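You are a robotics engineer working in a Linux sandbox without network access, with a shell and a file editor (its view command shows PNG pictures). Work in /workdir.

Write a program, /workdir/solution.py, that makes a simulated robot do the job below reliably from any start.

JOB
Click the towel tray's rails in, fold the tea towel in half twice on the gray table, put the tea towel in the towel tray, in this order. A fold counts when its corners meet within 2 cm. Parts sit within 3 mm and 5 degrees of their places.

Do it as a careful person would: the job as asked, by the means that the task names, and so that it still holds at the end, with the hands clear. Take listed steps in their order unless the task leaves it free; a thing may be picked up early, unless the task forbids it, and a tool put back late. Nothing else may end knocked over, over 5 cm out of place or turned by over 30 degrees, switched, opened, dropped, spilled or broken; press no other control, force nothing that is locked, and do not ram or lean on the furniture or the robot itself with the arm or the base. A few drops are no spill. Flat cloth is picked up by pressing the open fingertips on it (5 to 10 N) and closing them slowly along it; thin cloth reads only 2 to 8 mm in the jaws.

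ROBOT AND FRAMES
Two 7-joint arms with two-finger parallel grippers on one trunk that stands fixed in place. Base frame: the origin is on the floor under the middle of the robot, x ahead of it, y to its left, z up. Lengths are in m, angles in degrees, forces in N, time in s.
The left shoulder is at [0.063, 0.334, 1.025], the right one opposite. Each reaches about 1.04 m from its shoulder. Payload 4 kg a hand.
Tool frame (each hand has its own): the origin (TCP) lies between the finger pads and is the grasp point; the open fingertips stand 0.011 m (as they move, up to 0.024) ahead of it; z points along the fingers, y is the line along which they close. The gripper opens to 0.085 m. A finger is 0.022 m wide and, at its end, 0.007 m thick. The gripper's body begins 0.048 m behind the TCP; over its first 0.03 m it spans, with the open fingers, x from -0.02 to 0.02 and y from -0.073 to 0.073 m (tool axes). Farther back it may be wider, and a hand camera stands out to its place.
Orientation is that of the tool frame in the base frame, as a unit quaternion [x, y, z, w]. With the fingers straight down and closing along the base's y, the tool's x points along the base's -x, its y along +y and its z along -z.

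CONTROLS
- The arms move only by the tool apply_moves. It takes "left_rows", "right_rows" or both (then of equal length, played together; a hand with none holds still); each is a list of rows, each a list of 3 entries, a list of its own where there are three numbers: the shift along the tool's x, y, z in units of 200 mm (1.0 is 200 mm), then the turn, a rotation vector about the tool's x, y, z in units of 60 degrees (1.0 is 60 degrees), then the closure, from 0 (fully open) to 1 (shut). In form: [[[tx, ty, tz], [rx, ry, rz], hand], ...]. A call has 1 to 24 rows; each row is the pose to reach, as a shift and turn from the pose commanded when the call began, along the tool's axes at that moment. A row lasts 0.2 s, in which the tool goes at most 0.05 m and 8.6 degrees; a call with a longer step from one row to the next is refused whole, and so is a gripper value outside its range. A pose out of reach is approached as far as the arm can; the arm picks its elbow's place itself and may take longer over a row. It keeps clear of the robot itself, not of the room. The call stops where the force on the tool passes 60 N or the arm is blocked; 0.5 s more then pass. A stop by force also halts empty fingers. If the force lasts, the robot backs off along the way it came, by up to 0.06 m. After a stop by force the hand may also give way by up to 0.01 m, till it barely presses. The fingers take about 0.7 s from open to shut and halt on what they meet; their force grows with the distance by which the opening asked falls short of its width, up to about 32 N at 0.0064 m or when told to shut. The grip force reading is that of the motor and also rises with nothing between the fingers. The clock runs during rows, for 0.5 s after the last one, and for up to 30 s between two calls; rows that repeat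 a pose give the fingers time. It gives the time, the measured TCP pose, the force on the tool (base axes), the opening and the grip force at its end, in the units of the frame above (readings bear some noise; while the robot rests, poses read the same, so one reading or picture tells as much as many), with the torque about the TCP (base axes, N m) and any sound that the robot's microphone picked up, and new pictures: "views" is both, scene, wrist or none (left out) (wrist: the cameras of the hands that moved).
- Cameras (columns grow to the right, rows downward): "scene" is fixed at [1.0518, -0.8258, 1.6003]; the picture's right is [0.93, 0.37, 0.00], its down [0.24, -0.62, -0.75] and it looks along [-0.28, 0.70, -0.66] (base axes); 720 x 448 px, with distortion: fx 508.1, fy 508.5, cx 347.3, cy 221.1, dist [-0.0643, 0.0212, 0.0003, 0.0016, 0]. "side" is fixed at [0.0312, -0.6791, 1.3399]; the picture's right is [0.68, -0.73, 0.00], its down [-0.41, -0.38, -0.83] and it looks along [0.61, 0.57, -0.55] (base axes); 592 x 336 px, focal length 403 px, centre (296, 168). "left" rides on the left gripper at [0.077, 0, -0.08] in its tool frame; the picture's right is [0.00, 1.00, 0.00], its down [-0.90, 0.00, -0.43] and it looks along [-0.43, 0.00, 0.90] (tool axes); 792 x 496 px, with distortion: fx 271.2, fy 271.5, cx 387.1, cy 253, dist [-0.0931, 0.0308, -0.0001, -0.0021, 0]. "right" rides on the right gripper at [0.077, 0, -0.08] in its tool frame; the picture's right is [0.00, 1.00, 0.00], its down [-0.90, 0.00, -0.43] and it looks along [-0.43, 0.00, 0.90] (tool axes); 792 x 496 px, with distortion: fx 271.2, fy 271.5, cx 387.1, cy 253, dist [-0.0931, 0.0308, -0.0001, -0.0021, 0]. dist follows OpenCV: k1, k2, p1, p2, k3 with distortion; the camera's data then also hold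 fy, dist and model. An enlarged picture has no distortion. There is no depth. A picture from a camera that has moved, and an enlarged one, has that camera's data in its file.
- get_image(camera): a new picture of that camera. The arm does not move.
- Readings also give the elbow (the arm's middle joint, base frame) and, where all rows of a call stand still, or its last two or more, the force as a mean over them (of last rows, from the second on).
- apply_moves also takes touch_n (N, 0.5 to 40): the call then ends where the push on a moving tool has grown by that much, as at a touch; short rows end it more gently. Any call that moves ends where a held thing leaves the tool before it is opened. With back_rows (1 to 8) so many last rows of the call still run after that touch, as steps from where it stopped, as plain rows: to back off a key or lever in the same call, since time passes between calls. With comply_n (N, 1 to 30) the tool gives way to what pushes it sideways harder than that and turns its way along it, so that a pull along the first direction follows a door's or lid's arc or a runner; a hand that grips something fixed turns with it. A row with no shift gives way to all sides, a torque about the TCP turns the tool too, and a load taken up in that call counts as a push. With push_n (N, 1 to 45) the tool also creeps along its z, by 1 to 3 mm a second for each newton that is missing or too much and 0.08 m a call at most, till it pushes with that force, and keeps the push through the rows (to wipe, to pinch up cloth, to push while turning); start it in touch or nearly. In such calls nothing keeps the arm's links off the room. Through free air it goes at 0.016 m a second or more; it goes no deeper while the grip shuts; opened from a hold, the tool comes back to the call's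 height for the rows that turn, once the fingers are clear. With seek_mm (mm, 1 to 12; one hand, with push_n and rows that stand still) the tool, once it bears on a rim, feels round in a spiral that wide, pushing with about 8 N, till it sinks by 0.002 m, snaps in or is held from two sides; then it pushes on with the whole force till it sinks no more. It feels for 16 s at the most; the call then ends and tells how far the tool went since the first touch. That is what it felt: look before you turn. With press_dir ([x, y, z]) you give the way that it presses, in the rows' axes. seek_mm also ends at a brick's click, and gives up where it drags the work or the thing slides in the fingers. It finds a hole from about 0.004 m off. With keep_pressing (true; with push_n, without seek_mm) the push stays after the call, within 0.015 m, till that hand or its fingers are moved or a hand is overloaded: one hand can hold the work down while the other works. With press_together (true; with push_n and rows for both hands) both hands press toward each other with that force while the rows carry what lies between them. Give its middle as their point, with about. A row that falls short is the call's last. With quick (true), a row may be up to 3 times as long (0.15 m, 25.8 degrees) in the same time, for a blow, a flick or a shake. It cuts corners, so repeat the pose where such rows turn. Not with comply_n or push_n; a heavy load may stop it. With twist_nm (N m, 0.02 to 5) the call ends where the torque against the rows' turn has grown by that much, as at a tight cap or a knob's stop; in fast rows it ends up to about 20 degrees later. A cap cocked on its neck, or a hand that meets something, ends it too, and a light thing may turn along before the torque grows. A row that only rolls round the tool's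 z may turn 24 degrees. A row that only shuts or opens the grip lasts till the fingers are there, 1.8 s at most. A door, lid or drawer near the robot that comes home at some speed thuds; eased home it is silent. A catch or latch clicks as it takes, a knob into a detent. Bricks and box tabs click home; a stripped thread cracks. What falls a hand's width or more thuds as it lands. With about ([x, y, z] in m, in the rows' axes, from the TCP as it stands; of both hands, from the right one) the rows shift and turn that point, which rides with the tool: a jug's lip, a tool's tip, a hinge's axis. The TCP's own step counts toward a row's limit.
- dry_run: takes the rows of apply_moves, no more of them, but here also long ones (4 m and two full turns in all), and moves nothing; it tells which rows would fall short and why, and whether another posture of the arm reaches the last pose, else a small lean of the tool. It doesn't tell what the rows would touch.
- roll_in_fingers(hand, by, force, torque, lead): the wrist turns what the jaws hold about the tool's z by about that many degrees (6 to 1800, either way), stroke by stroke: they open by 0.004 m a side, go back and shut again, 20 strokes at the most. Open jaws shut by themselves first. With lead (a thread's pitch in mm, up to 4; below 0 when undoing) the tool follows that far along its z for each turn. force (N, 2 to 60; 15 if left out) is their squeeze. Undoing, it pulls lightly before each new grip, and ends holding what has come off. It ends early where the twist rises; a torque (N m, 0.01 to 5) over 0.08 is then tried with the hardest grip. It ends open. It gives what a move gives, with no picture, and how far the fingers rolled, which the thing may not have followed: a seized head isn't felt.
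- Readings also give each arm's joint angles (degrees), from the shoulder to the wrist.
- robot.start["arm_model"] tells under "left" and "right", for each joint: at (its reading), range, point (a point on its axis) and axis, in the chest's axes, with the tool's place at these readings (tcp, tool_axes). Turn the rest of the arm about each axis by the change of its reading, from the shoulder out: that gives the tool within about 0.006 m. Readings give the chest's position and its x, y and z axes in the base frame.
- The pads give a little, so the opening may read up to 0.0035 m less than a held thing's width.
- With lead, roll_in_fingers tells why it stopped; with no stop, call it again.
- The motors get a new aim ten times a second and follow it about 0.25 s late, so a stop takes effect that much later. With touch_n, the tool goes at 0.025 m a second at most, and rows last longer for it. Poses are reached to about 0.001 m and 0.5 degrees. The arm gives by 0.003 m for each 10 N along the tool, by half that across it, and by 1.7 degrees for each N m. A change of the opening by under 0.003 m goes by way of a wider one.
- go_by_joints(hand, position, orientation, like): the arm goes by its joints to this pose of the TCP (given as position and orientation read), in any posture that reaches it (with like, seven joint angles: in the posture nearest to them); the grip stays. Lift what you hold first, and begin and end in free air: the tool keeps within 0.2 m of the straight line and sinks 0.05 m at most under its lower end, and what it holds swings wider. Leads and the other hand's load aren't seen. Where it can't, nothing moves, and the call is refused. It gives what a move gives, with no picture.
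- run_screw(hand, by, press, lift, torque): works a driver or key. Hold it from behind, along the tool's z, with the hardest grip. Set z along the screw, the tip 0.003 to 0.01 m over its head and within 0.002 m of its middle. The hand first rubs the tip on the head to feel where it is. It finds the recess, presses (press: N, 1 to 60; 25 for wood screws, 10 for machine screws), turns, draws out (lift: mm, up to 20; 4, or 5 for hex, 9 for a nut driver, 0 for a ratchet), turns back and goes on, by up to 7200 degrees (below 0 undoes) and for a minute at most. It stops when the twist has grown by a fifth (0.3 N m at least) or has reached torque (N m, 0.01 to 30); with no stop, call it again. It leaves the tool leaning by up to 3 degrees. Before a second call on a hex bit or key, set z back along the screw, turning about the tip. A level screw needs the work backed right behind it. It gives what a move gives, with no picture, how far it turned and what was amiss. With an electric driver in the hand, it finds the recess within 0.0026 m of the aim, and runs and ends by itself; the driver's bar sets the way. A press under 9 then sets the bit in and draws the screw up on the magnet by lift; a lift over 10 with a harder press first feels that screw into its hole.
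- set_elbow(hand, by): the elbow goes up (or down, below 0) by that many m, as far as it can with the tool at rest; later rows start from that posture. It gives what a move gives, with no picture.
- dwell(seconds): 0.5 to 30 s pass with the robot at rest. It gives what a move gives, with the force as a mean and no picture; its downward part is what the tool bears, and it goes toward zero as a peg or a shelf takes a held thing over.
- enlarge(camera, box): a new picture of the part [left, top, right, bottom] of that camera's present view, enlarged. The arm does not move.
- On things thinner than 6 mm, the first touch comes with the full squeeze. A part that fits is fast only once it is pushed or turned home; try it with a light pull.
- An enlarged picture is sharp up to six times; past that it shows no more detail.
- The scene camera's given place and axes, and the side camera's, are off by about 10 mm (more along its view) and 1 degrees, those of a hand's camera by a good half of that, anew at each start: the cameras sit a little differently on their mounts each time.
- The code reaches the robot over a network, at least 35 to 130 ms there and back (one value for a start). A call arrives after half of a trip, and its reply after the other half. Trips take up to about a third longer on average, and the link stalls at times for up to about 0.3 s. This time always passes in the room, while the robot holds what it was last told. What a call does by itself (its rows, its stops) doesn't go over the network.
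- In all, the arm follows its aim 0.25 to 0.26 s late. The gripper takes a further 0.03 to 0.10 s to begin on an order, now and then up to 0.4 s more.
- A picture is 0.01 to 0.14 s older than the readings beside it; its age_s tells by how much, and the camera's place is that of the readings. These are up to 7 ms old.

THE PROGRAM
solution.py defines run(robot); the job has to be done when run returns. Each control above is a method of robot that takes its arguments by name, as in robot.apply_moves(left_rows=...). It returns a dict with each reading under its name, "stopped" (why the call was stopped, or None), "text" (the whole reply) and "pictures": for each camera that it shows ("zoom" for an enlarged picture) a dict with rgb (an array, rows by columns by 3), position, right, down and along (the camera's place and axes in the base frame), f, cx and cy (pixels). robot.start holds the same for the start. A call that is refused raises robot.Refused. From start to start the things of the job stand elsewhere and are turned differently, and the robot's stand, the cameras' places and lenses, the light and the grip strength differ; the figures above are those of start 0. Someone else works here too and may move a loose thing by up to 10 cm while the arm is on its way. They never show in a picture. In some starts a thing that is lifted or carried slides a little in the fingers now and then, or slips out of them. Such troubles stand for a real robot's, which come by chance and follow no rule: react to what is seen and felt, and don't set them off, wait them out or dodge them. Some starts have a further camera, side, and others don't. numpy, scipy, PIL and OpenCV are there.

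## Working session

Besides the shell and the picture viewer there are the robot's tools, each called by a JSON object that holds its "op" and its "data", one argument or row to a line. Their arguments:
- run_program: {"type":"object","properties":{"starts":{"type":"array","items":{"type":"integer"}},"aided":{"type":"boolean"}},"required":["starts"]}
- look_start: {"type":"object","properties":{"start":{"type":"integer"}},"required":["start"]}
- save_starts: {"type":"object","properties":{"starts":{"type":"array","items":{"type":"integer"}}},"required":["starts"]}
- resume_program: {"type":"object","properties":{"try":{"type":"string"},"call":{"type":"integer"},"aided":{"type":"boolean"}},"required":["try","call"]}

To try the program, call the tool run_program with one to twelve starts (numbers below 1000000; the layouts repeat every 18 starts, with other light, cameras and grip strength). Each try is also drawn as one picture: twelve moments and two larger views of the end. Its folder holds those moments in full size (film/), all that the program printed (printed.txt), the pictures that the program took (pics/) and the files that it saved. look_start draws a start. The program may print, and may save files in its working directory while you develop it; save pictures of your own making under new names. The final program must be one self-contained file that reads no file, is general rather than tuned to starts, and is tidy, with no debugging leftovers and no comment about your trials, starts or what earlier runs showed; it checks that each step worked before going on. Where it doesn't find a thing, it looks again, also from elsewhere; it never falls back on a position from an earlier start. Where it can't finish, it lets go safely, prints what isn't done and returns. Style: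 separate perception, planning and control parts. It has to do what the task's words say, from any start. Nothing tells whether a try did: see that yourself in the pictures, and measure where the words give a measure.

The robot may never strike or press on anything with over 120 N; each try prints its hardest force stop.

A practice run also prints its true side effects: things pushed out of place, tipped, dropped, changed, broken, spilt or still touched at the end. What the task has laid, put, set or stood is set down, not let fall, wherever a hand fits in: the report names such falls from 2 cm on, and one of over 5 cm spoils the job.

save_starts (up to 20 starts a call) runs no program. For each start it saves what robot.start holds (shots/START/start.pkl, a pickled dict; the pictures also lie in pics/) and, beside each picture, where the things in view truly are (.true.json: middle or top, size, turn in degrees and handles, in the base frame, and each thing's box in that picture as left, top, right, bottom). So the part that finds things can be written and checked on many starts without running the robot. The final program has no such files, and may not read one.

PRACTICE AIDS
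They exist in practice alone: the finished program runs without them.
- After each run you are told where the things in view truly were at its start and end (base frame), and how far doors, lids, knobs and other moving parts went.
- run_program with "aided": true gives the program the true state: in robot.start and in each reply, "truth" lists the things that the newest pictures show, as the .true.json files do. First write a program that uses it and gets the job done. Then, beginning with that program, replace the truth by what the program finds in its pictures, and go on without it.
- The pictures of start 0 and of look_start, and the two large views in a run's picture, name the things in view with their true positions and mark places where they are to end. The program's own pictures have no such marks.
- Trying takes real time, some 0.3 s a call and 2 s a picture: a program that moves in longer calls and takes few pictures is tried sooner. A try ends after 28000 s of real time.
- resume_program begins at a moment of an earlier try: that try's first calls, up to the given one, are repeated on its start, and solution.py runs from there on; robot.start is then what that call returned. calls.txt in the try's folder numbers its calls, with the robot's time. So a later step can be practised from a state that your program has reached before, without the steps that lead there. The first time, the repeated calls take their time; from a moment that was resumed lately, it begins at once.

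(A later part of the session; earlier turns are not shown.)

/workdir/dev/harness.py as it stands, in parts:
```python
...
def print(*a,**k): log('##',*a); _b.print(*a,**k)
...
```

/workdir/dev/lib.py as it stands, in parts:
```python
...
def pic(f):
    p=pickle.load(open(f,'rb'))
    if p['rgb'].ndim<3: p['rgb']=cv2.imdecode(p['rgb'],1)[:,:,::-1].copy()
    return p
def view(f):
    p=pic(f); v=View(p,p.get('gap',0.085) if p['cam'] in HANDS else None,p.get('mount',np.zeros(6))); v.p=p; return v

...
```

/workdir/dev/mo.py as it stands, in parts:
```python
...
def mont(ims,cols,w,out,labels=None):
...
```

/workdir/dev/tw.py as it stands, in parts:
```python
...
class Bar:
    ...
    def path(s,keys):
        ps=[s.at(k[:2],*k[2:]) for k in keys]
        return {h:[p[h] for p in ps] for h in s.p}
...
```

```bash
cd /workdir; cat src/74_towel.py src/90_run.py; cat dev/harness.py; cat dev/t_all.py; cat mk
```

```text
class TowelHandling:
    """Looks at the towel, takes hold of it, slides it and lays it down."""

    LAYER_GAP = 0.0012
    SHELF_OPENING = 0.05

    def __init__(self, bench):
        self.bench, self.arms = bench, bench.arms

    def look(self, xy, height, hand="left", yaw=0.0, level=0.002):
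        """The towel as seen from above. The camera follows it if it is not at this place."""
        bench = self.bench
        for shift in (0.2, -0.4, 0.0):
            bench.travel({hand: overhead_pose(hand, xy, height, yaw), other_hand(hand): parking_pose(other_hand(hand))},
                         opening=FULL_OPENING, rest=3)
            sheet = find_towel(self.arms.look(hand), level)
            if sheet is not None and (norm(sheet.middle - xy) < 0.3 * height or not shift):
                return sheet
            xy = xy + [0, shift] if sheet is None else sheet.middle
        raise Trouble("the towel was not found")

    def far_end(self):
        """Where the strip ends beyond the raised hands. Each camera sees the corner on the other side.

        The x is that of the open side, on the left, since the folded side stands up a little.
        """
        from_left, from_right = (find_towel(self.arms.look(hand, masked=False), beyond=self.arms.aim[hand].position[0] + 0.09)
                                 for hand in HANDS)
        if from_left is None or from_right is None:
            raise Trouble("the towel's far end was not found")
        return ((from_left.corners[3, 0] + from_right.corners[3, 0]) / 2,
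                (from_left.corners[2, 1] + from_right.corners[3, 1]) / 2)

    def check_hold(self, hands, layers=1):
        if min(self.arms.gap(hand) for hand in hands) < 0.5 * layers * self.LAYER_GAP:
            raise Trouble("the fingers have no hold of the towel")

    def propped(self, hand):
        """Whether a fold stands crosswise in the jaws and keeps them from shutting."""
        return self.arms.gap(hand) > 4.1 * self.LAYER_GAP

    def pinch(self, left, right, flat_sheet=None):
        """Gather a pleat that runs through two places, one for each hand. Gives the hanger."""
        arms, line = self.arms, unit(left - right)
        camera_side = -line if norm(left - right) > 0.3 else line
        self.bench.come_down({"left": (left, hand_axes(angle_of(camera_side))),
                              "right": (right, hand_axes(angle_of(-camera_side)))}, PLEAT, 0.006)
        if flat_sheet and not all(flat_sheet.matches(arms.look(hand)) for hand in HANDS):
            raise Trouble("the towel has moved")
        widths = [*[PLEAT] * 4, *np.linspace(PLEAT, 0, 9), 0]
        arms.press_along({hand: [(arms.aim[hand].backed(tip_length(width) - tip_length(PLEAT)), width) for width in widths]
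                          for hand in HANDS}, 6)
        self.check_hold(HANDS, 2)
        ease = 0.0015 * np.append(line, 0)
        return Hanger({"left": arms.pose("left").moved(-ease), "right": arms.pose("right").moved(ease)},
                      above((left + right) / 2, 0.002), angle_of(line))

    def stroke(self, strokes):
        plan = share_strokes(strokes, self.bench.table)
        if plan:
            self.bench.drag(plan, 0.012)

    def lift(self, hanger, stations, step=0.022):
        self.arms.move(hanger.through(stations), step=step, rest=3)
        self.check_hold(hanger.poses)

    def lay(self, hanger, stations):
        self.arms.move(hanger.through(stations), step=0.015)
        self.arms.grip(hanger.poses, 0.028, rows=4)

    def lift_off(self, hands):
        self.arms.withdraw({hand: self.arms.aim[hand].moved([0.015, 0, 0.06]) for hand in hands})

    def bear_on(self, places, opening):
        self.bench.come_down(places, opening, 0.007)
        self.shove({hand: [self.arms.aim[hand]] * 4 for hand in places})

    def shove(self, paths):
        self.arms.press_along({hand: [(pose, self.arms.opening[hand]) for pose in path] for hand, path in paths.items()}, 7)

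    def slide(self, places, opening, *legs):
        """Press the fingertips on the towel at their places, and move it through legs of (pivot, shift, turn)."""
        self.bear_on(places, opening)
        for leg in legs:
            self.shove({hand: sliding(self.arms.aim[hand], *leg) for hand in places})
        self.arms.rise(places)

    def pat(self, xy):
        self.slide({"left": (xy, hand_axes(0, 10))}, 0.0)

    def slide_packet(self, middle, shift, turn):
        self.slide({"left": (middle, hand_axes(-turn / 2))}, 0.08, (middle, shift, turn))

    def _shelve(self, hanger, stations):
        """Paths that lead the lower fingertips of the opened hands through these stations."""
        return {hand: [on_lower_pad(pose, self.SHELF_OPENING) for pose in path]
                for hand, path in hanger.through(stations).items()}

    def _bite(self, poses):
        """Rows that shut the upper fingers onto the lower ones, which stay where they are."""
        return {hand: [(on_lower_pad(pose, width), width) for width in np.linspace(self.SHELF_OPENING, 0, 8)]
                for hand, pose in poses.items()}

    def take_corners(self, sheet):
        """Take the corners of the strip's overhanging end. Gives the hanger and its station."""
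        arms = self.arms
        hanger, stations = jaws_at_corners(sheet.between(0, 1)[1], self.bench.table)
        self.bench.park(*HANDS)
        for hand in HANDS:
            arms.assume(hand, sideways_pose(hand), arms.SIDEWAYS)
        arms.move({hand: [pose] for hand, pose in hanger.at(*stations[0]).items()}, opening=self.SHELF_OPENING)
        arms.move(self._shelve(hanger, stations), step=0.015, rest=2)
        arms.play(self._bite(hanger.at(*stations[-1])))
        self.check_hold(HANDS, 3)
        return hanger, stations[-1]

    def take_at_edge(self, sheet):
        """Slide the packet's fold off the table into the right hand's waiting jaws. Gives the hanger and its station."""
        arms, bench = self.arms, self.bench
        fold = sheet.between(0, 1)
        hanger, stations = jaws_at_edge(fold[1], bench.table)
        bench.park(*HANDS)
        bench.travel(hanger.at(*stations[0]), opening=self.SHELF_OPENING)
        arms.place("right", *self._shelve(hanger, stations)["right"])
        self.bear_on({"left": (fold + [0.13, 0], hand_axes(-PACKET_TURN / 2))}, 0.08)
        self.shove({"left": edging(arms.aim["left"], fold, stations[-1][0] - 0.046)})
        arms.play(self._bite(hanger.at(*stations[-1])))
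        if self.propped("right"):
            self.shove({"left": sliding(arms.aim["left"], fold, 0.009 * heading(PACKET_TURN), 0)})
        arms.rise(["left"])
        bench.park("left")
        self.check_hold(["right"], 4)
        return hanger, stations[-1]

    def let_go(self):
        """Lay what the hands still hold on the table, and take them away."""
        arms, table = self.arms, self.bench.table
        holding = [hand for hand in HANDS if arms.opening[hand] == 0 and arms.gap(hand) > self.LAYER_GAP / 2
                   and arms.aim[hand].position[2] > TABLE_Z + 0.04]
        with suppress(Trouble):
            if holding:
                ahead = max(0, table.front + 0.12 - min(arms.aim[hand].position[0] for hand in holding))
                arms.try_move({hand: [arms.aim[hand].moved([ahead, 0, 0])] for hand in holding}, step=0.02, touch_n=8)
                arms.try_move({hand: [arms.aim[hand].raised(TABLE_Z + 0.04 - arms.aim[hand].position[2])]
                               for hand in holding}, step=0.02, touch_n=5)
        self.bench.clear_hands()


class TowelFolding:
    """Spreads the towel, folds it to a strip and then to a packet, and lays that in the tray.

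    For the first fold the towel is lifted along its middle line, so that its halves hang together.
    A pinch from above gets only the top layer, so after that the towel is taken where it overhangs the table.
    """

    ATTEMPTS = 6
    FLATNESS = (0.008, 0.009, 0.011, 0.013)

    def __init__(self, bench):
        self.bench, self.arms, self.hands = bench, bench.arms, TowelHandling(bench)
        self.step = self._fold_lengthwise

    def run(self):
        for _ in range(self.ATTEMPTS):
            try:
                while self.step:
                    self.step()
                break
            except Trouble as trouble:
                print(f"Towel: {trouble}; looking again.")
                self.hands.let_go()
        else:
            raise Trouble("the towel is not in the tray" if self.step == self._put_in_tray else "it is not folded twice")
        self._check_tray()

    def _ahead(self, distance):
        """The place in the towel's lane that lies this far from the table's front edge."""
        return np.array([self.bench.table.front + distance, towel_lane(self.bench.tray)])

    def _strip_place(self):
        table = self.bench.table
        return np.array([table.front - OVERHANG + TOWEL[0] / 2, strip_lane(self.bench.tray, table)])

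    def _go_back(self, step, reason):
        self.step = step
        return Trouble(reason)

    def _turn_back(self):
        """Undo the quarter turn, so that the open side of the first fold faces the robot again."""
        sheet = self.hands.look(self._ahead(0.21), 0.43)
        leg = (sheet.middle, self._ahead(0.16) - sheet.middle, 90 - sheet.yaw)
        if min(sheet.span(0, 3), sheet.span(1, 2)) > 0.85 * TOWEL[0]:
            self.hands.slide(strip_holds(sheet.middle, sheet.yaw), 0.0, leg)
        else:
            self.hands.slide_packet(*leg)
        self.step = self._unfold

    def _unfold(self):
        self.step = self._fold_lengthwise
        self._shake_out(self.hands.look(self._ahead(0.21), 0.43))

    def _shake_out(self, sheet):
        """Hang the towel from its near corners and let those go over the table's edge. What is turned over drops open."""
        hands = self.hands
        hanger = hands.pinch(*(sheet.inside(corner + [0.03, 0], 0.024) for corner in sheet.corners[:2]))
        laying = way_back_over_edge(*self._ahead(0))
        hands.lift(hanger, way_up(hanger, laying[0]))
        hands.lay(hanger, laying)
        self.arms.rise(HANDS)

    def _swing_end_off_table(self, sheet, end):
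        """Slide the towel round till one end hangs off the table and drops open, and back by more, since it lags."""
        sheet, goal = sheet.facing(-90 * end), self._ahead(0.092) + [0, 0.02]
        far, middle, near = (sheet.between(2, 3) - back * heading(sheet.yaw) for back in (0.04, TOWEL[0] / 2, 0.308))
        self.hands.slide(turning_holds(far, near), 0.0, (middle, goal - middle, -sheet.yaw), (goal, [0.045, 0], -100 * end))

    def _drop_open(self, sheet, end):
        if end:
            self._swing_end_off_table(sheet, end)
        else:
            self._shake_out(sheet)

    def _spread(self):
        """Pull the corners apart. If that does not make the towel flat, let it drop open and pull again."""
        place, tried, sheet = self._ahead(0.035 + TOWEL[1] / 2), [], None
        for tolerance in self.FLATNESS:
            if sheet:
                tried.append(tucked_end(sheet, tried))
                self._drop_open(sheet, tried[-1])
            spreading = Spreading(rectangle(place, TOWEL), tolerance, FAR_EDGE if tried else None)
            while not spreading.done(sheet := self.hands.look(place + [0.01, 0], 0.43)):
                if spreading.stuck(sheet):
                    break
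                self.hands.stroke(spreading.next_strokes(sheet))
            else:
                return sheet
        raise Trouble("the towel would not lie flat")

    def _fold_lengthwise(self):
        hands, sheet = self.hands, self._spread()
        left, right = sheet.between(0, 3), sheet.between(1, 2)
        inset = 0.014 * unit(left - right)
        hanger = hands.pinch(left - inset, right + inset, sheet)
        laying = way_ahead_over_edge(*self._ahead(0))
        hands.lift(hanger, way_up(hanger, laying[0]))
        hands.lay(hanger, laying)
        self.step = self._turn_strip
        hands.lift_off(HANDS)

    def _slide_end_over_edge(self, sheet):
        """Slide the strip so that it points straight ahead and overhangs the table. Tells whether it had to.

        An end that droops or rucks up makes the strip look short, and its place that much less sure.
        """
        near, far = sheet.side(0, 1), sheet.side(2, 3)
        middle, doubt = (near + far) / 2, max(0, TOWEL[0] - norm(far - near)) / 2
        shift = self._strip_place() - middle
        amiss = abs(sheet.yaw) > 2.5 or abs(shift[0]) > 0.005 + doubt or abs(shift[1]) > 0.02
        if amiss:
            self.hands.slide(strip_holds(middle, sheet.yaw), 0.0, (middle, shift, -sheet.yaw))
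        return amiss

    def _turn_strip(self):
        """Check the first fold, draw the strip straight by its ends if need be, and give it a quarter turn."""
        place = self._ahead(0.128)
        for _ in range(3):
            sheet = self.hands.look(place + [0.02, 0], 0.33)
            if lies_flat(sheet, STRIP, 0.018) and norm(sheet.middle - place) < 0.04:
                self.step = self._fold_across
                self._slide_end_over_edge(sheet.facing(90))
                return
            self.hands.stroke([(end + 0.03 * unit(sheet.middle - end), place + [0, side * (TOWEL[0] / 2 - 0.026)])
                               for end, side in ((sheet.between(0, 3), 1), (sheet.between(1, 2), -1))])
        raise self._go_back(self._unfold, "the corners of the first fold do not meet")

    def _strip_at_edge(self):
        for _ in range(4):
            sheet = self.hands.look(self._strip_place() - [0.027, 0], 0.36, yaw=-90)
            if not lies_flat(sheet, STRIP[::-1] - [0, 0.02], 0.045):
                break
            if not self._slide_end_over_edge(sheet):
                return sheet
        raise self._go_back(self._turn_back, "the strip does not lie straight")

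    def _fold_across(self):
        hands, sheet = self.hands, self._strip_at_edge()
        hanger, station = hands.take_corners(sheet)
        lifting = way_up_from_edge(station)
        hands.lift(hanger, lifting, step=0.015)
        laying = way_onto_end(*hands.far_end())
        hands.lay(hanger, lifting[-1:] + laying[:-1])
        self.step = self._put_in_tray
        self.arms.try_move(hanger.through(laying[-2:]), step=0.012)
        self.bench.park(*HANDS)

    def _as_packet(self, xy, tolerance, **how):
        """The towel, if it looks folded twice. Its outline is too large or askew unless its corners meet."""
        sheets = (self.hands.look(xy + [0, shift], 0.33, **how) for shift in (0, 0.03, -0.03))
        return next((sheet for sheet in sheets if lies_flat(sheet, PACKET, tolerance)), None)

    def _packet_at_edge(self):
        """Check the second fold, and slide the packet till that fold lies along the table's front edge."""
        goal = np.array([self.bench.table.front + 0.005 + PACKET[1] / 2, 0.08])
        for _ in range(4):
            sheet = self._as_packet(goal + [0.06, -0.02], 0.02)
            if sheet is None:
                raise self._go_back(self._turn_back, "the corners of the second fold do not meet")
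            if abs(sheet.yaw) < 4 and abs(sheet.middle[0] - goal[0]) < 0.012 and abs(sheet.middle[1] - goal[1]) < 0.03:
                return sheet
            self.hands.slide_packet(sheet.middle, goal - sheet.middle, -sheet.yaw)
        raise Trouble("the towel would not slide to the table's edge")

    def _put_in_tray(self):
        bench, hands = self.bench, self.hands
        sheet = self._packet_at_edge()
        hands.pat(sheet.inside(sheet.corners[3], 0.012))
        hanger, station = hands.take_at_edge(sheet)
        lifting = way_off_edge(station, bench.tray.xy[1])
        hands.lift(hanger, lifting)
        bench.locate_tray_from_left()
        hands.lay(hanger, lifting[-1:] + way_into_tray(bench.tray, bench.table))
        self.step = None
        hands.lift_off(["right"])

    def _check_tray(self):
        tray = self.bench.tray
        sheet = self._as_packet(tray.xy + [0.02, 0], 0.013, hand="right", level=TRAY_FLOOR + 0.004)
        if sheet is None:
            raise Trouble("the corners no longer meet")
        if tray.distance(sheet.outline).max() > -SLOT_INSET:
            raise Trouble("the towel hangs over a rail")


def run(robot):
    bench = Bench(Arms(robot))
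    left_to_do = "the rails are not all clicked in, and the towel is neither folded nor in the tray"
    try:
        bench.prepare()
        TrayAssembly(bench).run()
        left_to_do = "the rails are in, but the towel does not lie folded twice in the tray"
        TowelFolding(bench).run()
        print("Done: the rails are clicked in and the towel lies in the tray, folded twice.")
    except Trouble as trouble:
        print(f"Not done: {left_to_do} ({trouble}).")
    bench.clear_hands()

import time as _time, json as _json, builtins as _b
_LOG=open('log.txt','w',buffering=1); _T0=_time.time()
np.set_printoptions(precision=4,suppress=True,linewidth=200)
def log(*a): _b.print(*a,file=_LOG)
def print(*a,**k): log('##',*a); _b.print(*a,**k)
class Spy:
    def __init__(s,r): s._r=r; s.start=r.start; s.Refused=r.Refused; s.n=0; s.truth=r.start.get('truth'); s.npic=0
    def __getattr__(s,name):
        def call(**kw):
            try: rep=getattr(s._r,name)(**kw)
            except s._r.Refused as e: s.n+=1; log(s.n,name,'REFUSED',e); raise
            s.n+=1
            if name in('get_image','enlarge'):
                import pickle
                p=dict(next(iter(rep['pictures'].values()))); p['cam']=kw['camera']; p['truth']=rep.get('truth')
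                p['rgb']=cv2.imencode('.jpg',p['rgb'][:,:,::-1],[1,97,cv2.IMWRITE_JPEG_SAMPLING_FACTOR,cv2.IMWRITE_JPEG_SAMPLING_FACTOR_444])[1]
                p['mount']=_ARMS[0].mount_error.get(kw['camera'],np.zeros(6)) if _ARMS else np.zeros(6)
                if _ARMS and kw['camera'] in HANDS: p['gap']=_ARMS[0].gap(kw['camera']); q=_ARMS[0].pose(kw['camera']); p['tool']=(q.position,q.axes)
                pickle.dump(p,open(f"p{s.n:03d}_{kw['camera']}.pkl",'wb'))
                t=''
                if rep.get('truth'):
                    s.truth=rep['truth']
                    for x in s.truth:
                        if x['name']=='tea towel': t=f"towel {x['own_corners']} open {x['lies_open']} top {x['top_z']} "+str({k:v for k,v in x.items() if k not in ('name','centre','corners','own_corners','lies_open','top_z')} or '')
                if t==getattr(s,'_t',None): t=''
                else: s._t=t
                log(s.n,name,kw['camera'],t)
            elif 'time' in rep:
                hs=[h for h in HANDS if h+'_rows' in kw or kw.get('hand')==h]
                o={k:v for k,v in kw.items() if not k.endswith('rows') and k not in('press_dir','position','orientation','like','hand')}
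                ex=[l[:150] for l in rep['text'].split('\n') if not l.startswith(('left_','right_','chest','time','left joints','right joints','stops so'))]
                log(s.n,f"t={rep['time']:.0f}/{_time.time()-_T0:.0f}",o or '',' | '.join(f"{h[0].upper()} {rep[h+'_position']} F{rep[h+'_force']} g{rep[h+'_finger_gap']} J{[int(j) for j in rep[h+'_joint angles']]}".replace(', ',',') for h in hs),ex or '')
            return rep
        if name.startswith('_'): raise AttributeError(name)
        return call
_ARMS=[]
_ai=Arms.__init__
def _ai2(s,r): _ai(s,r); _ARMS[:]=[s]
Arms.__init__=_ai2
_bs=Bench.survey
def _bs2(s):
    _bs(s); import pickle
    pickle.dump((s.arms.mount_error,(s.table.front,s.table.left),(s.tray.xy,s.tray.yaw)),open('state.pkl','wb'))
    f=lambda r:f"({r.xy[0]:.3f},{r.xy[1]:.3f},{r.yaw:.0f},{r.length})"
    log('SURVEY',s.table,'tray',s.tray.xy,round(s.tray.yaw,1),s.filled_seats,'stand',*map(f,s.rails),'stray',*map(f,s.strays))
Bench.survey=_bs2
_TF=[]
_tf=TowelFolding.__init__
def _tf2(s,b): _tf(s,b); _TF[:]=[s]
TowelFolding.__init__=_tf2
def FOLDS(): return {'_fold_lengthwise':0,'_turn_strip':1,'_fold_across':1}.get(getattr(_TF[0].step,'__name__',''),2)
_bite=TowelHandling.take_corners
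def _bite2(s,sheet):
    try: return _bite(s,sheet)
    finally: s.arms.look('left'); log('JAWS',[s.arms.gap(h) for h in HANDS])
TowelHandling.take_corners=_bite2
_pat=TowelHandling.pat
def _pat2(s,xy):
    _pat(s,xy); s.arms.look('left'); log('JAWS pat')
TowelHandling.pat=_pat2
_tae=TowelHandling.take_at_edge
def _tae2(s,sheet):
    try: return _tae(s,sheet)
    finally: s.arms.look('right'); log('JAWS',s.arms.gap('right'))
TowelHandling.take_at_edge=_tae2

def _wrap(cls,name,after):
    f=getattr(cls,name)
    def g(s,*a,**k):
        r=f(s,*a,**k); after(s,r,*a,**k); return r
    g.__name__=name; setattr(cls,name,g)
_wrap(TowelHandling,'look',lambda s,sheet,*a,**k:log('sheet',FOLDS(),sheet.corners.round(3).tolist(),np.array([sheet.span(*p) for p in EDGES+DIAGONALS]).round(3),'rag %.3f'%sheet.raggedness()))
_wrap(TowelHandling,'far_end',lambda s,r:log('far',np.round(r,3).tolist()))
_wrap(Spreading,'next_strokes',lambda s,r,*a:log('pull',s.pulled[-1]))
_do=TowelFolding._drop_open
def _do2(s,sheet,end): log('pull sweep',end+1); _do(s,sheet,end)
TowelFolding._drop_open=_do2
def _m(s,r,view):
    checks, seen = green_cells(view, 0.002)
    near = seen & (norm(MAP.xy - view.origin[:2]) < 0.12) & ndimage.maximum_filter(s.cells | checks, 9)
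    log('match',near.sum(),np.mean((checks == s.checks)[near]))
_wrap(Sheet,'matches',_m)
def FOLDS(): return {'_fold_lengthwise':0,'_turn_back':0,'_unfold':0,'_turn_strip':1,'_fold_across':1}.get(getattr(_TF[0].step,'__name__',''),2)
_msr=measure_stray_rail
def measure_stray_rail(*a):
    r=_msr(*a); log('stray',r); return r
_run=run
def run(robot): _run(Spy(robot))
#!/bin/bash
# mk < test code : sources + logging harness + test code
cd /workdir; cat src/*.py dev/harness.py - > solution.py; python -c "import solution"
```

```bash
cd /workdir; ./tws $(cd runs; ls -d 095_start*) | cut -c1-260; grep -c leant runs/095*/log.txt; grep -n "get_image\|SURVEY" runs/095_start23/log.txt | head -22 | cut -c1-60; cat dev/lib.py; cat show ok
```

```text
095_start11 m0.95 m0.95 
  01 32 12 01 0s 32 01
  p319 f0 [0.476 0.47  0.339 0.336 0.581 0.581] rag 0.007 open 1.0 
  p334 f1 [0.478 0.472 0.173 0.17  0.503 0.507] rag 0.007 gap 5 
  p343 f1 [0.171 0.179 0.471 0.461 0.497 0.499] rag 0.012 gap 6 
     JAWS[0.0029,0.0025] true [[924,25,765],[474,17,744],[470,14,744],[924,24,762]] 
     far[0.76,-0.043] true [[758,41,743],[516,16,981],[515,13,988],[756,39,741]] 
  p366 f2 [0.179 0.169 0.24  0.243 0.296 0.299] rag 0.008 gap 13 [[-7,2,-7],[0,0,0],[1,-2,1],[-8,1,-9]] 
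  p374 f2 [0.18  0.169 0.242 0.246 0.298 0.301] rag 0.005 gap 13 [[-7,3,-7],[0,0,0],[0,-1,1],[-9,2,-9]] 
     JAWSpat true [[730,162,743],[737,160,749],[739,159,750],[729,161,741]] 
     JAWS0.0043 true [[644,221,743],[651,220,749],[649,221,750],[642,219,741]] 
  p405 f2 [0.165 0.17  0.232 0.236 0.286 0.289] rag 0.007 gap 8 [[0,-3,3],[0,0,0],[0,1,-2],[0,-4,5]]  
095_start18 m0.95 m0.96 
  01 32 12 01 0s 32 01
  p293 f0 [0.479 0.474 0.338 0.336 0.585 0.582] rag 0.005 open 1.0 
  p308 f1 [0.481 0.476 0.173 0.172 0.509 0.509] rag 0.007 gap 7 
  p317 f1 [0.176 0.173 0.47  0.471 0.507 0.496] rag 0.007 gap 7 
     JAWS[0.0023,0.0024] true [[942,127,742],[472,119,745],[468,114,744],[938,125,741]] 
     far[0.764,0.057] true [[762,140,742],[518,119,983],[517,114,990],[758,138,741]] 
  p339 f2 [0.18  0.17  0.241 0.245 0.3   0.299] rag 0.007 gap 14 [[-6,1,-6],[0,0,0],[2,-1,0],[-10,-1,-8]] 
  p346 f2 [0.182 0.171 0.243 0.246 0.303 0.3  ] rag 0.006 gap 14 [[-6,0,-6],[0,0,0],[2,-2,0],[-10,-2,-8]] 
     JAWSpat true [[732,161,743],[738,161,748],[740,159,749],[728,159,741]] 
     JAWS0.0041 true [[644,220,743],[649,222,749],[651,221,749],[640,218,741]] 
  p375 f2 [0.169 0.166 0.234 0.23  0.285 0.287] rag 0.006 gap 12 [[0,-4,4],[0,0,0],[-1,3,-2],[0,-6,6]]  
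095_start19 m0.95 m0.93 
  01 32 12 01 0s 32 01
  p295 f0 [0.479 0.473 0.341 0.334 0.586 0.581] rag 0.006 open 1.0 
  p310 f1 [0.48  0.473 0.175 0.172 0.507 0.508] rag 0.010 gap 6 
  p319 f1 [0.174 0.172 0.465 0.465 0.499 0.494] rag 0.006 gap 9 
     JAWS[0.0026,0.0024] true [[940,25,743],[471,18,744],[466,14,744],[939,24,741]] 
     far[0.758,-0.04] true [[756,42,743],[517,18,985],[516,14,992],[755,41,741]] 
  p343 f2 [0.179 0.169 0.241 0.244 0.299 0.297] rag 0.005 gap 16 [[-10,3,-7],[0,0,0],[2,-1,1],[-11,1,-9]] 
  p351 f2 [0.178 0.168 0.243 0.248 0.3   0.3  ] rag 0.009 gap 16 [[-10,2,-7],[0,0,0],[2,-1,2],[-10,1,-9]] 
     JAWSpat true [[727,162,743],[738,160,748],[739,159,749],[727,161,741]] 
     JAWS0.0046 true [[640,220,743],[650,221,748],[652,220,749],[639,218,741]] 
  p381 f2 [0.169 0.172 0.234 0.235 0.289 0.29 ] rag 0.007 gap 11 [[1,-6,4],[0,0,0],[-1,1,-2],[0,-8,5]]  
095_start20 m0.94 m0.95 
  01 32 12 01 32 12 0s 32
  p438 f0 [0.469 0.475 0.34  0.34  0.589 0.574] rag 0.009 open 1.0 
  p452 f1 [0.484 0.472 0.172 0.174 0.51  0.507] rag 0.007 gap 8 
  p461 f1 [0.173 0.172 0.466 0.463 0.49  0.501] rag 0.012 gap 10 
     JAWS[0.0025,0.0027] true [[948,0,743],[474,-6,744],[467,-9,744],[941,-1,741]] 
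     far[0.766,-0.069] true [[765,14,743],[518,-7,982],[517,-9,992],[758,12,741]] 
  p485 f2 [0.182 0.174 0.24  0.243 0.301 0.298] rag 0.006 gap 12 [[-2,-2,-5],[0,0,0],[1,-2,1],[-9,-3,-7]] 
  p494 f2 [0.165 0.174 0.246 0.246 0.295 0.302] rag 0.012 gap 12 [[-1,-1,-5],[0,0,0],[1,-1,1],[-8,-3,-7]] 
     JAWSpat true [[734,163,743],[736,165,748],[737,164,750],[727,161,741]] 
     JAWS0.0042 true [[650,224,743],[650,226,748],[652,225,750],[643,220,741]] 
  p523 f2 [0.169 0.167 0.232 0.235 0.287 0.288] rag 0.007 gap 8 [[-2,-5,3],[0,0,0],[0,-1,-2],[2,-6,5]]  
095_start23  
095_start24 m0.96 m0.93 
  01 12 32 01 32 0s 32 13 32 0s 32
  p574 f0 [0.474 0.479 0.344 0.341 0.59  0.584] rag 0.006 open 1.0 
  p587 f1 [0.48  0.473 0.173 0.174 0.509 0.505] rag 0.007 gap 5 
  p596 f1 [0.174 0.173 0.456 0.478 0.488 0.508] rag 0.026 gap 6 
  p606 f1 [0.174 0.172 0.447 0.477 0.49  0.496] rag 0.020 gap 7 
     JAWS[0.0027,0.0023] true [[939,89,753],[471,92,744],[468,87,744],[936,87,748]] 
     far[0.757,0.028] true [[757,111,743],[518,92,985],[517,88,992],[753,108,741]] 
  p628 f2 [0.181 0.169 0.242 0.247 0.301 0.301] rag 0.007 gap 13 [[-9,2,-3],[0,0,0],[0,-2,1],[-12,0,-5]] 
  p636 f2 [0.178 0.173 0.244 0.248 0.302 0.302] rag 0.006 gap 13 [[-8,2,-3],[0,0,0],[0,-2,1],[-12,0,-5]] 
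     JAWSpat true [[734,161,743],[742,159,746],[741,158,747],[730,159,741]] 
     JAWS0.004 true [[646,222,743],[655,221,746],[655,220,747],[643,218,741]] 
  p666 f2 [0.16  0.17  0.234 0.234 0.285 0.288] rag 0.006 gap 6 [[0,1,1],[0,0,0],[0,1,-2],[3,1,4]]  
095_start25 
  ## Towel: the towel would not lie flat; looking again. m0.95 m0.93 
  ## Towel: stopped in row 3 (right hand): the held thing left the tool; the commanded pose is now the measured one; looking again. 
  ## Towel: the towel would not lie flat; looking again. 01 32 12 02 01 32 0s 32 01 12 32 0s 32 12 0s 32 12 12 1s 32 03 1s 32 03 1s 32 12 03 12 03 03 12 1s 32 03 1s 32 03 12 1s 32 12 
  p636 f0 [0.489 0.477 0.296 0.302 0.569 0.567] rag 0.009 open 0.87
095_start26  
095_start27 m0.94 m0.94 
  32 01 12 32 0s 32 01
  p275 f0 [0.48  0.475 0.339 0.338 0.585 0.586] rag 0.006 open 1.0 
  p290 f1 [0.466 0.477 0.171 0.173 0.507 0.497] rag 0.012 gap 3 
  p299 f1 [0.174 0.173 0.446 0.474 0.482 0.501] rag 0.036 gap 5 
     JAWS[0.0024,0.0027] true [[942,28,745],[473,18,744],[470,15,744],[941,26,742]] 
     far[0.763,-0.042] true [[762,42,743],[518,17,983],[517,14,988],[760,41,741]] 
  p322 f2 [0.177 0.169 0.241 0.245 0.299 0.298] rag 0.005 gap 11 [[-3,3,-6],[0,0,0],[1,-1,1],[-5,2,-8]] 
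  p330 f2 [0.179 0.17  0.243 0.246 0.3   0.301] rag 0.006 gap 11 [[-3,4,-6],[0,0,0],[1,-1,1],[-5,2,-8]] 
     JAWSpat true [[733,163,743],[736,159,748],[738,158,749],[731,161,741]] 
     JAWS0.0041 true [[646,222,743],[648,220,750],[650,218,750],[644,220,741]] 
  p359 f2 [0.169 0.168 0.235 0.238 0.29  0.29 ] rag 0.007 gap 11 [[-7,-5,4],[0,0,0],[0,1,-2],[-6,-5,5]]  
095_start29 m0.93 m0.94 
  01 32 12 01 32 0s 32
  p271 f0 [0.469 0.478 0.339 0.339 0.588 0.577] rag 0.008 open 1.0 
  p286 f1 [0.463 0.474 0.169 0.171 0.504 0.493] rag 0.013 gap 10 
  p295 f1 [0.173 0.179 0.464 0.461 0.487 0.503] rag 0.017 gap 11 
     JAWS[0.0023,0.0025] true [[925,29,767],[474,18,744],[466,18,744],[925,28,762]] 
     far[0.751,-0.038] true [[759,45,743],[517,18,980],[516,17,990],[755,44,741]] 
  p318 f2 [0.178 0.169 0.238 0.242 0.298 0.293] rag 0.007 gap 11 [[8,4,-7],[0,0,0],[4,1,2],[4,3,-9]] 
  p326 f2 [0.182 0.168 0.242 0.243 0.302 0.296] rag 0.010 gap 11 [[8,4,-7],[0,0,0],[3,1,2],[4,3,-9]] 
     JAWSpat true [[736,161,743],[729,158,749],[732,159,751],[732,160,741]] 
     JAWS0.004 true [[649,222,743],[642,217,749],[645,219,751],[645,220,741]] 
  p356 f2 [0.165 0.168 0.237 0.236 0.289 0.29 ] rag 0.006 gap 11 [[-11,0,1],[0,0,0],[-3,5,-1],[-10,-1,4]]  
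095_start31 m0.92 m0.93 
  01 32 12 01 0s 32 01
  p295 f0 [0.476 0.472 0.338 0.336 0.582 0.581] rag 0.006 open 0.99 
  p308 f1 [0.474 0.476 0.172 0.174 0.504 0.506] rag 0.006 gap 5 
  p317 f1 [0.174 0.171 0.463 0.466 0.496 0.496] rag 0.005 gap 7 
     JAWS[0.0027,0.0027] true [[939,124,743],[472,116,745],[467,113,744],[938,122,741]] 
     far[0.753,0.056] true [[752,137,743],[518,117,984],[517,113,991],[751,135,741]] 
  p339 f2 [0.178 0.174 0.239 0.239 0.3   0.293] rag 0.006 gap 10 [[0,-2,-8],[0,0,0],[1,-2,0],[-1,-4,-10]] 
  p346 f2 [0.177 0.175 0.247 0.24  0.301 0.3  ] rag 0.004 gap 10 [[2,-2,-8],[0,0,0],[2,-2,0],[0,-4,-10]] 
     JAWSpat true [[735,161,743],[735,164,750],[737,162,751],[734,160,741]] 
     JAWS0.0039 true [[647,220,743],[645,222,750],[647,221,750],[646,218,741]] 
  p375 f2 [0.172 0.169 0.238 0.218 0.28  0.289] rag 0.014 gap 15 [[-12,-10,1],[0,0,0],[-3,0,-2],[-11,-11,3]] 
  p377 f2 [0.17  0.168 0.238 0.22  0.28  0.288] rag 0.012 gap 15 [[-12,-10,1],[0,0,0],[-3,0,-2],[-11,-11,3]] 
  p379 f2 [0.172 0.168 0.238 0.22  0.28  0.29 ] rag 0.012 gap 15 [[-12,-10,1],[0,0,0],[-3,0,-2],[-11,-11,3]]  
095_start9 m0.92 m0.94 
  32 01 12 32 0s 32
  p267 f0 [0.473 0.478 0.342 0.34  0.59  0.581] rag 0.008 open 1.0 
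  p281 f1 [0.468 0.474 0.17  0.175 0.507 0.496] rag 0.013 gap 12 
  p290 f1 [0.172 0.174 0.479 0.464 0.501 0.503] rag 0.017 gap 13 
     JAWS[0.0025,0.0025] true [[944,-1,751],[475,-15,744],[470,-14,744],[939,-3,746]] 
     far[0.764,-0.068] true [[763,16,743],[520,-14,984],[519,-12,992],[757,14,741]] 
  p313 f2 [0.18  0.172 0.242 0.247 0.303 0.3  ] rag 0.005 gap 16 [[-4,6,-6],[0,0,0],[3,2,2],[-10,4,-8]] 
  p321 f2 [0.181 0.172 0.242 0.249 0.302 0.303] rag 0.006 gap 16 [[-5,6,-7],[0,0,0],[3,2,1],[-10,4,-9]] 
     JAWSpat true [[734,164,742],[740,159,747],[742,160,749],[728,162,741]] 
     JAWS0.0038 true [[646,223,742],[652,220,748],[654,222,749],[641,220,741]] 
  p352 f2 [0.164 0.169 0.23  0.231 0.282 0.287] rag 0.006 gap 10 [[-2,0,4],[0,0,0],[-2,4,-2],[0,-2,6]]  
runs/095_start11/log.txt:0
runs/095_start18/log.txt:0
runs/095_start19/log.txt:0
runs/095_start20/log.txt:0
runs/095_start23/log.txt:0
runs/095_start24/log.txt:0
runs/095_start25/log.txt:0
runs/095_start26/log.txt:0
runs/095_start27/log.txt:0
runs/095_start29/log.txt:0
runs/095_start31/log.txt:0
runs/095_start9/log.txt:0
4:4 get_image scene towel [[0.686, 0.204, 0.741], [0.706, 0.
6:6 get_image right 
8:8 get_image right 
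10:10 get_image right 
12:12 get_image right 
14:14 get_image right 
16:16 get_image right 
19:19 get_image left 
21:21 get_image left 
24:24 get_image left 
27:27 get_image right 
29:29 get_image right 
32:32 get_image left 
34:34 get_image left 
36:36 get_image left 
38:38 get_image left 
39:SURVEY Table(front=np.float64(0.496), left=np.float64(0.5
42:41 get_image right 
44:43 get_image right 
46:45 get_image right 
68:67 get_image right 
86:85 get_image left 
import sys,pickle,glob,os,time,importlib
src=''.join(open(f).read() for f in sorted(glob.glob('/workdir/src/*.py')))
open('/tmp/sol.py','w').write(src); sys.path[:0]=['/tmp','/workdir/dev']
from sol import *
import sol, mo
np.set_printoptions(precision=3,suppress=True,linewidth=200)
def pic(f):
    p=pickle.load(open(f,'rb'))
    if p['rgb'].ndim<3: p['rgb']=cv2.imdecode(p['rgb'],1)[:,:,::-1].copy()
    return p
def view(f):
    p=pic(f); v=View(p,p.get('gap',0.085) if p['cam'] in HANDS else None,p.get('mount',np.zeros(6))); v.p=p; return v

def truth_towel(v):
    for x in v.p.get('truth') or []:
        if x['name']=='tea towel': return x
def ortho(v,x0=0.45,x1=0.97,y0=-0.3,y1=0.42,cell=0.001,h=0.002,mark=True):
    X,Y=np.meshgrid(np.arange(x1,x0,-cell),np.arange(y1,y0,-cell),indexing='ij')
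    px,seen=v.project(np.dstack([X,Y,np.full_like(X,TABLE_Z+h)]))
    im=cv2.remap(v.p['rgb'][:,:,::-1],px,None,cv2.INTER_CUBIC)*seen[...,None].astype(np.uint8)
    im=np.ascontiguousarray(im)
    t=truth_towel(v)
    if t and mark:
        for i,c in enumerate(t['own_corners']):
            c=np.array(c); c=v.origin+(c-v.origin)*(TABLE_Z+h-v.origin[2])/(c[2]-v.origin[2])
            p=(int(round((y1-c[1])/cell)),int(round((x1-c[0])/cell))); cv2.circle(im,p,4,(0,0,255),1,cv2.LINE_AA); cv2.putText(im,str(i),(p[0]+5+8*(i%2),p[1]-5+10*(i//2)),0,0.4,(255,0,0),1,cv2.LINE_AA)
    return im
#!/usr/bin/env python
# sh RUN [cols width] [numbers...] : ortho montage of top views
import sys; sys.path.insert(0,'/workdir/dev')
from lib import *
fs=sorted(glob.glob(f'/workdir/runs/{sys.argv[1]}/p*.pkl'))
if len(sys.argv)>4: fs=[f for f in fs if str(int(f.split('/p')[-1].split('_')[0])) in sys.argv[4:]]
ims=[]
for f in fs:
    v=view(f); ims.append(ortho(v) if v.p['cam'] in HANDS and v.axes[2,2]<-0.9 and v.origin[2]>0.95 and v.p['f']<400 and v.origin[1]>-0.2 else v.p['rgb'][:,:,::-1].copy())
mo.mont(ims,int(sys.argv[2]),int(sys.argv[3]),'/workdir/v/m.png',[f.split('/')[-1][:-4] for f in fs])
#!/usr/bin/env python
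# ok cols width RUN:num ... : ortho view with detected outline
import sys; sys.path.insert(0,'/workdir/dev')
from lib import *
ims=[];names=[]
for a in sys.argv[3:]:
    r,ns=a.split(':')
    for n in ns.split(','):
        v=view(glob.glob(f'/workdir/runs/{r}/p{int(n):03d}_*.pkl')[0]); s=find_towel(v)
        lo,hi=s.outline.min(0)-0.04,s.outline.max(0)+0.04; c=(lo+hi)/2; h=(hi-lo).max()/2; w=max((hi-lo)[1]/2,h*0.55)
        im=ortho(v,c[0]-h,c[0]+h,c[1]-w,c[1]+w).copy(); H,W=im.shape[:2]
        for p in s.outline: cv2.circle(im,(int((c[1]+w-p[1])/2/w*W),int((c[0]+h-p[0])/2/h*H)),1,(255,0,255),-1)
        ims.append(im); names.append(f'{r[4:]}:{n}')
mo.mont(ims,int(sys.argv[1]),int(sys.argv[2]),'/workdir/v/m.png',names)
```

```bash
cd /workdir; grep -n "get_image\|SURVEY" runs/095_start26/log.txt | head -18 | cut -c1-60 | tail -8; cat > raw <<'E'
#!/usr/bin/env python
# raw cols width RUN:num,num : raw pictures
import sys; sys.path.insert(0,'/workdir/dev')
from lib import *
ims=[];names=[]
for a in sys.argv[3:]:
    r,ns=a.split(':')
    for n in ns.split(','):
        p=pic(glob.glob(f'/workdir/runs/{r}/p{int(n):03d}_*.pkl')[0]); ims.append(p['rgb'][:,:,::-1].copy()); names.append(f'{r[4:]}:{n}')
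mo.mont(ims,int(sys.argv[1]),int(sys.argv[2]),'/workdir/v/m.png',names)
E
chmod +x raw; ./raw 3 600 095_start23:32,36,38 095_start26:32,36,38
```

```text
27:27 get_image right 
29:29 get_image right 
32:32 get_image left 
34:34 get_image left 
36:36 get_image left 
38:38 get_image left 
39:SURVEY Table(front=np.float64(0.496), left=np.float64(0.2
41:40 get_image left 
```

View /workdir/v/m.png

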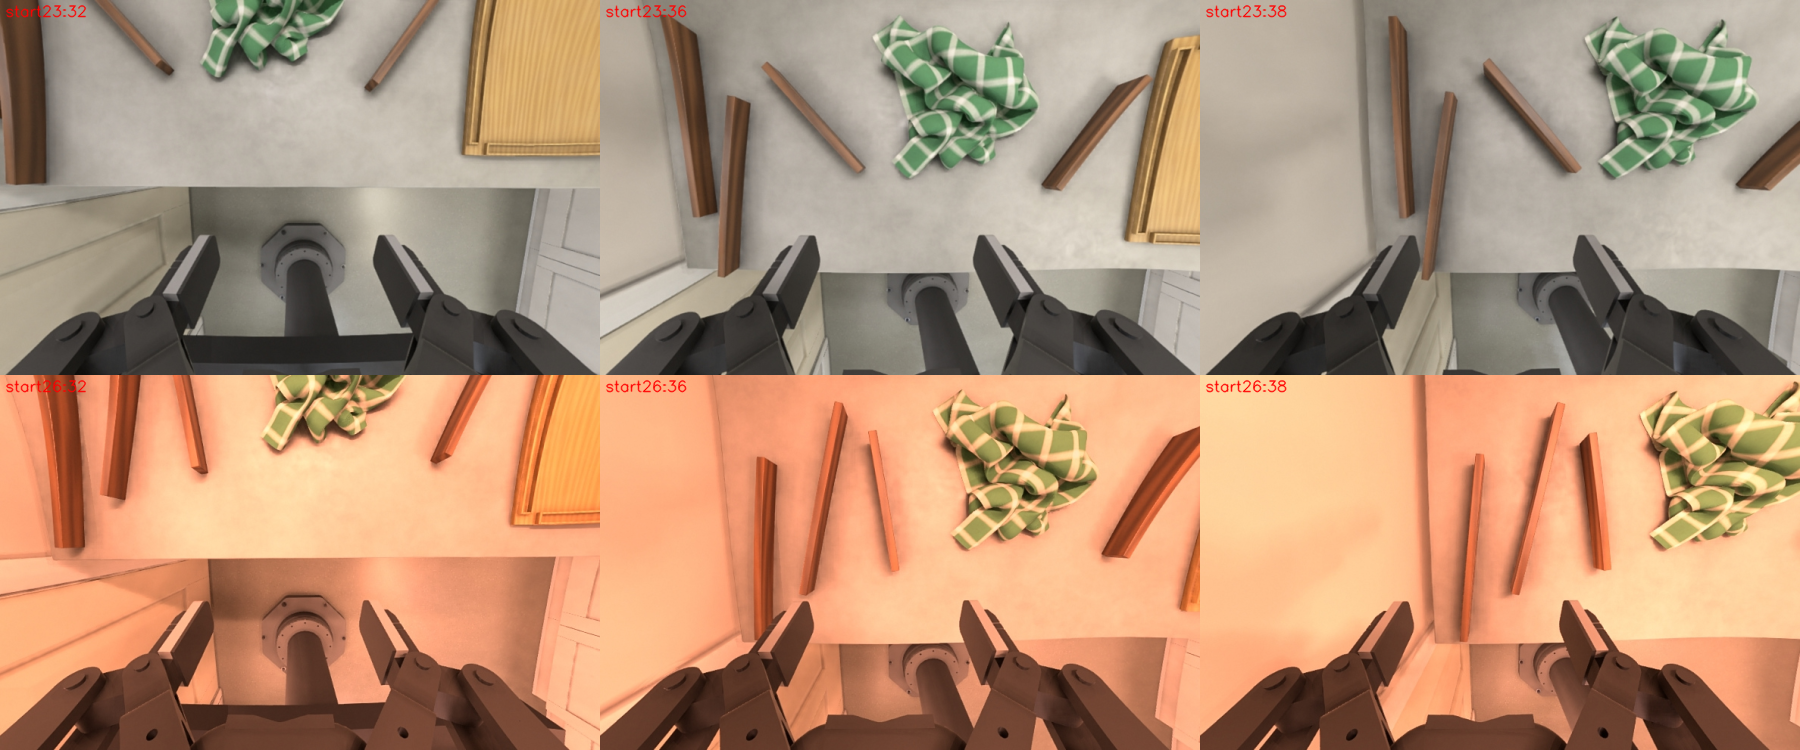

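```bash
cd /workdir; cat > /tmp/a.py <<'E'
import sys; sys.path.insert(0,'/workdir/dev')
from lib import *
ims=[];names=[]
for r,ns in (('095_start23',(32,34,36,38)),('095_start26',(32,34,36,38))):
    for n in ns:
        v=view(glob.glob(f'/workdir/runs/{r}/p{n:03d}_*.pkl')[0])
        im=np.clip(v.colour*170,0,255).astype(np.uint8)[:,:,::-1].copy()
        m=v.dark_wood; e=m&~ndimage.binary_erosion(m); im[e]=(255,0,0)
        c=v.clear; e=c&~ndimage.binary_erosion(c,border_value=1); im[e]=(0,255,255)
        ims.append(im); names.append(f'{r}:{n}')
        print(r,n,(v.p['rgb']>=253).mean(axis=(0,1)))
mo.mont(ims,3,620,'/workdir/v/m.png',names)
E
python /tmp/a.py
```

```text
095_start23 32 [0. 0. 0.]
095_start23 34 [0.014 0.001 0.   ]
095_start23 36 [0. 0. 0.]
095_start23 38 [0. 0. 0.]
095_start26 32 [0.466 0.    0.   ]
095_start26 34 [0.531 0.    0.   ]
095_start26 36 [0.506 0.    0.   ]
095_start26 38 [0.6 0.  0. ]
```

View /workdir/v/m.png

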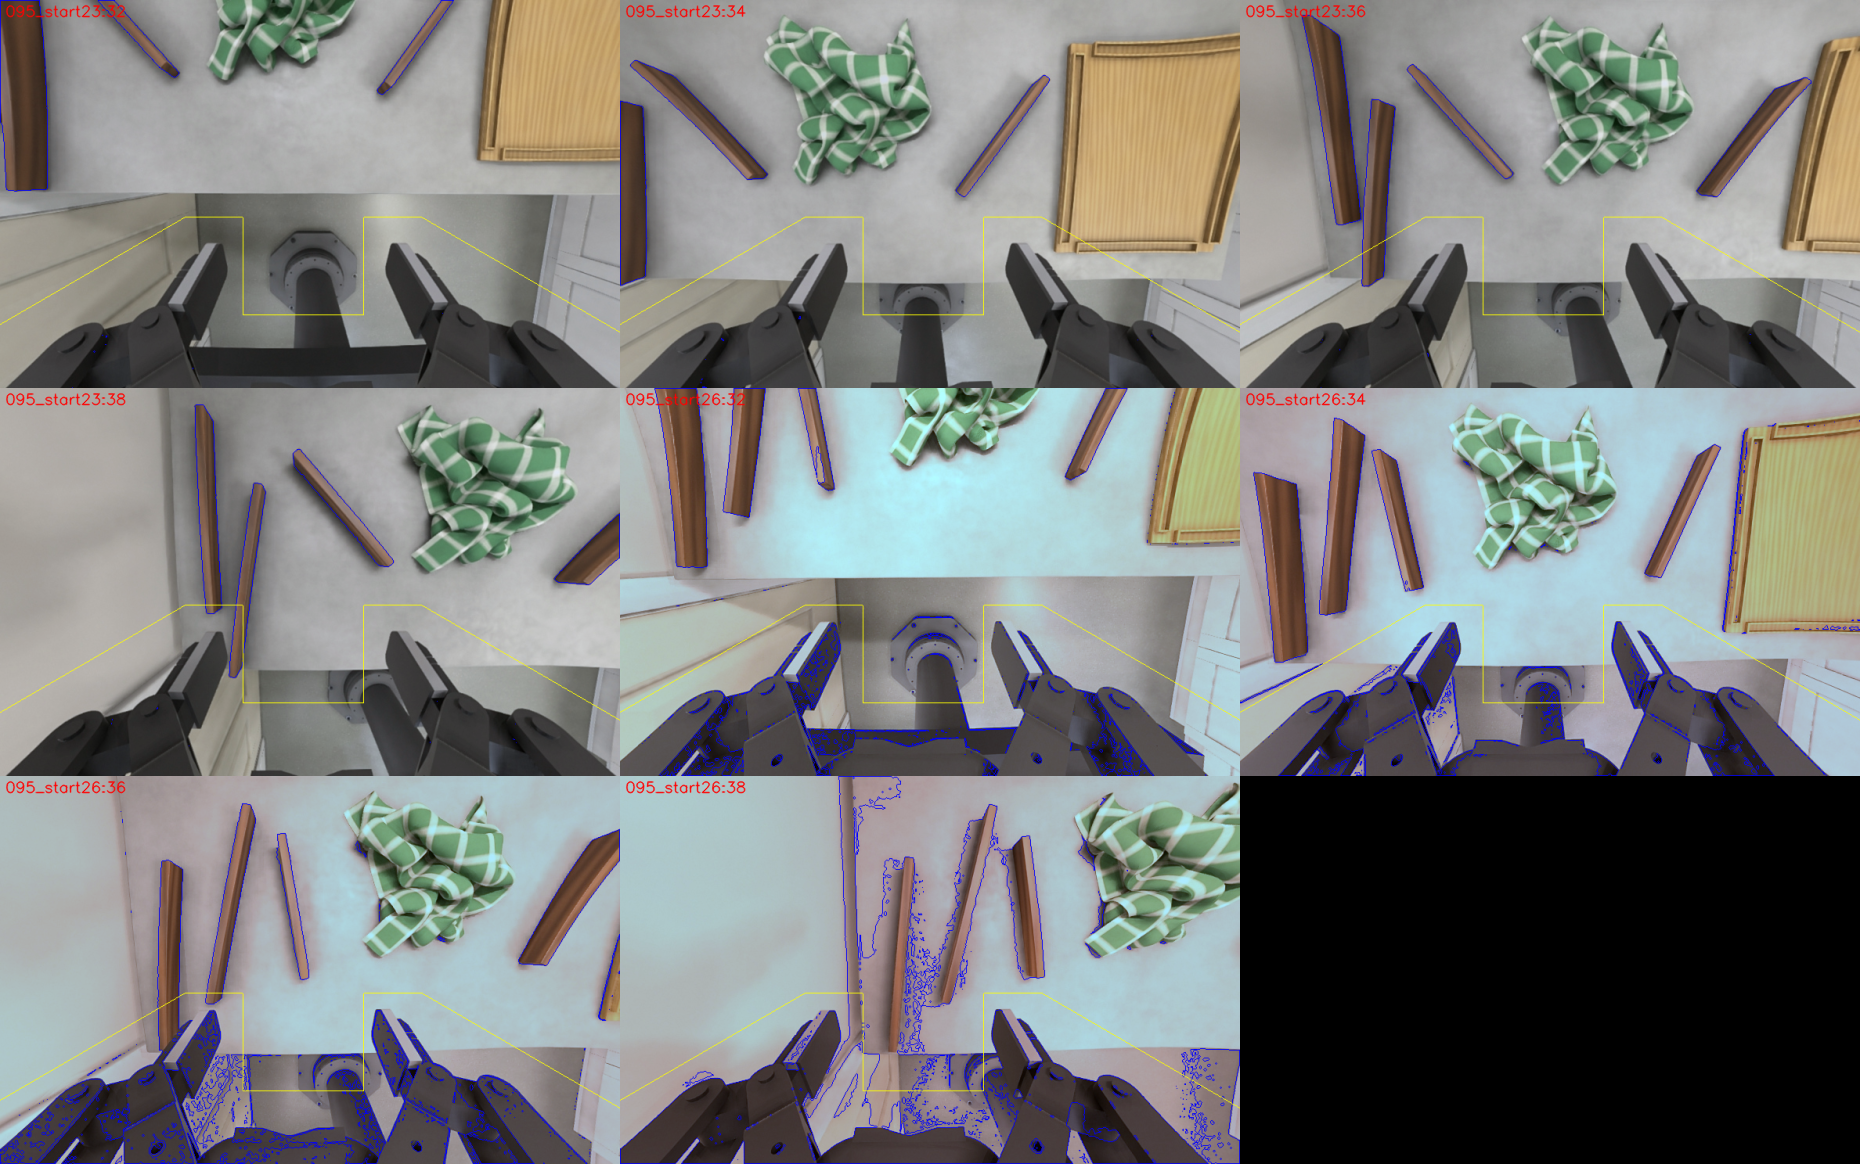

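```bash
cd /workdir; ls shots | tr '\n' ' '; ls shots/1 shots/1/pics; df -h . | tail -1; nproc
```

```text
0 1 10 11 12 13 14 15 16 17 2 3 4 5 6 7 8 9 shots/1:
pics
start.pkl

shots/1/pics:
000_left.json
000_left.png
000_left.true.json
000_right.json
000_right.png
000_right.true.json
000_scene.json
000_scene.png
000_scene.true.json
000_side.json
000_side.png
000_side.true.json
/dev/vda        252G  7.5G   74G  10% /
2
```

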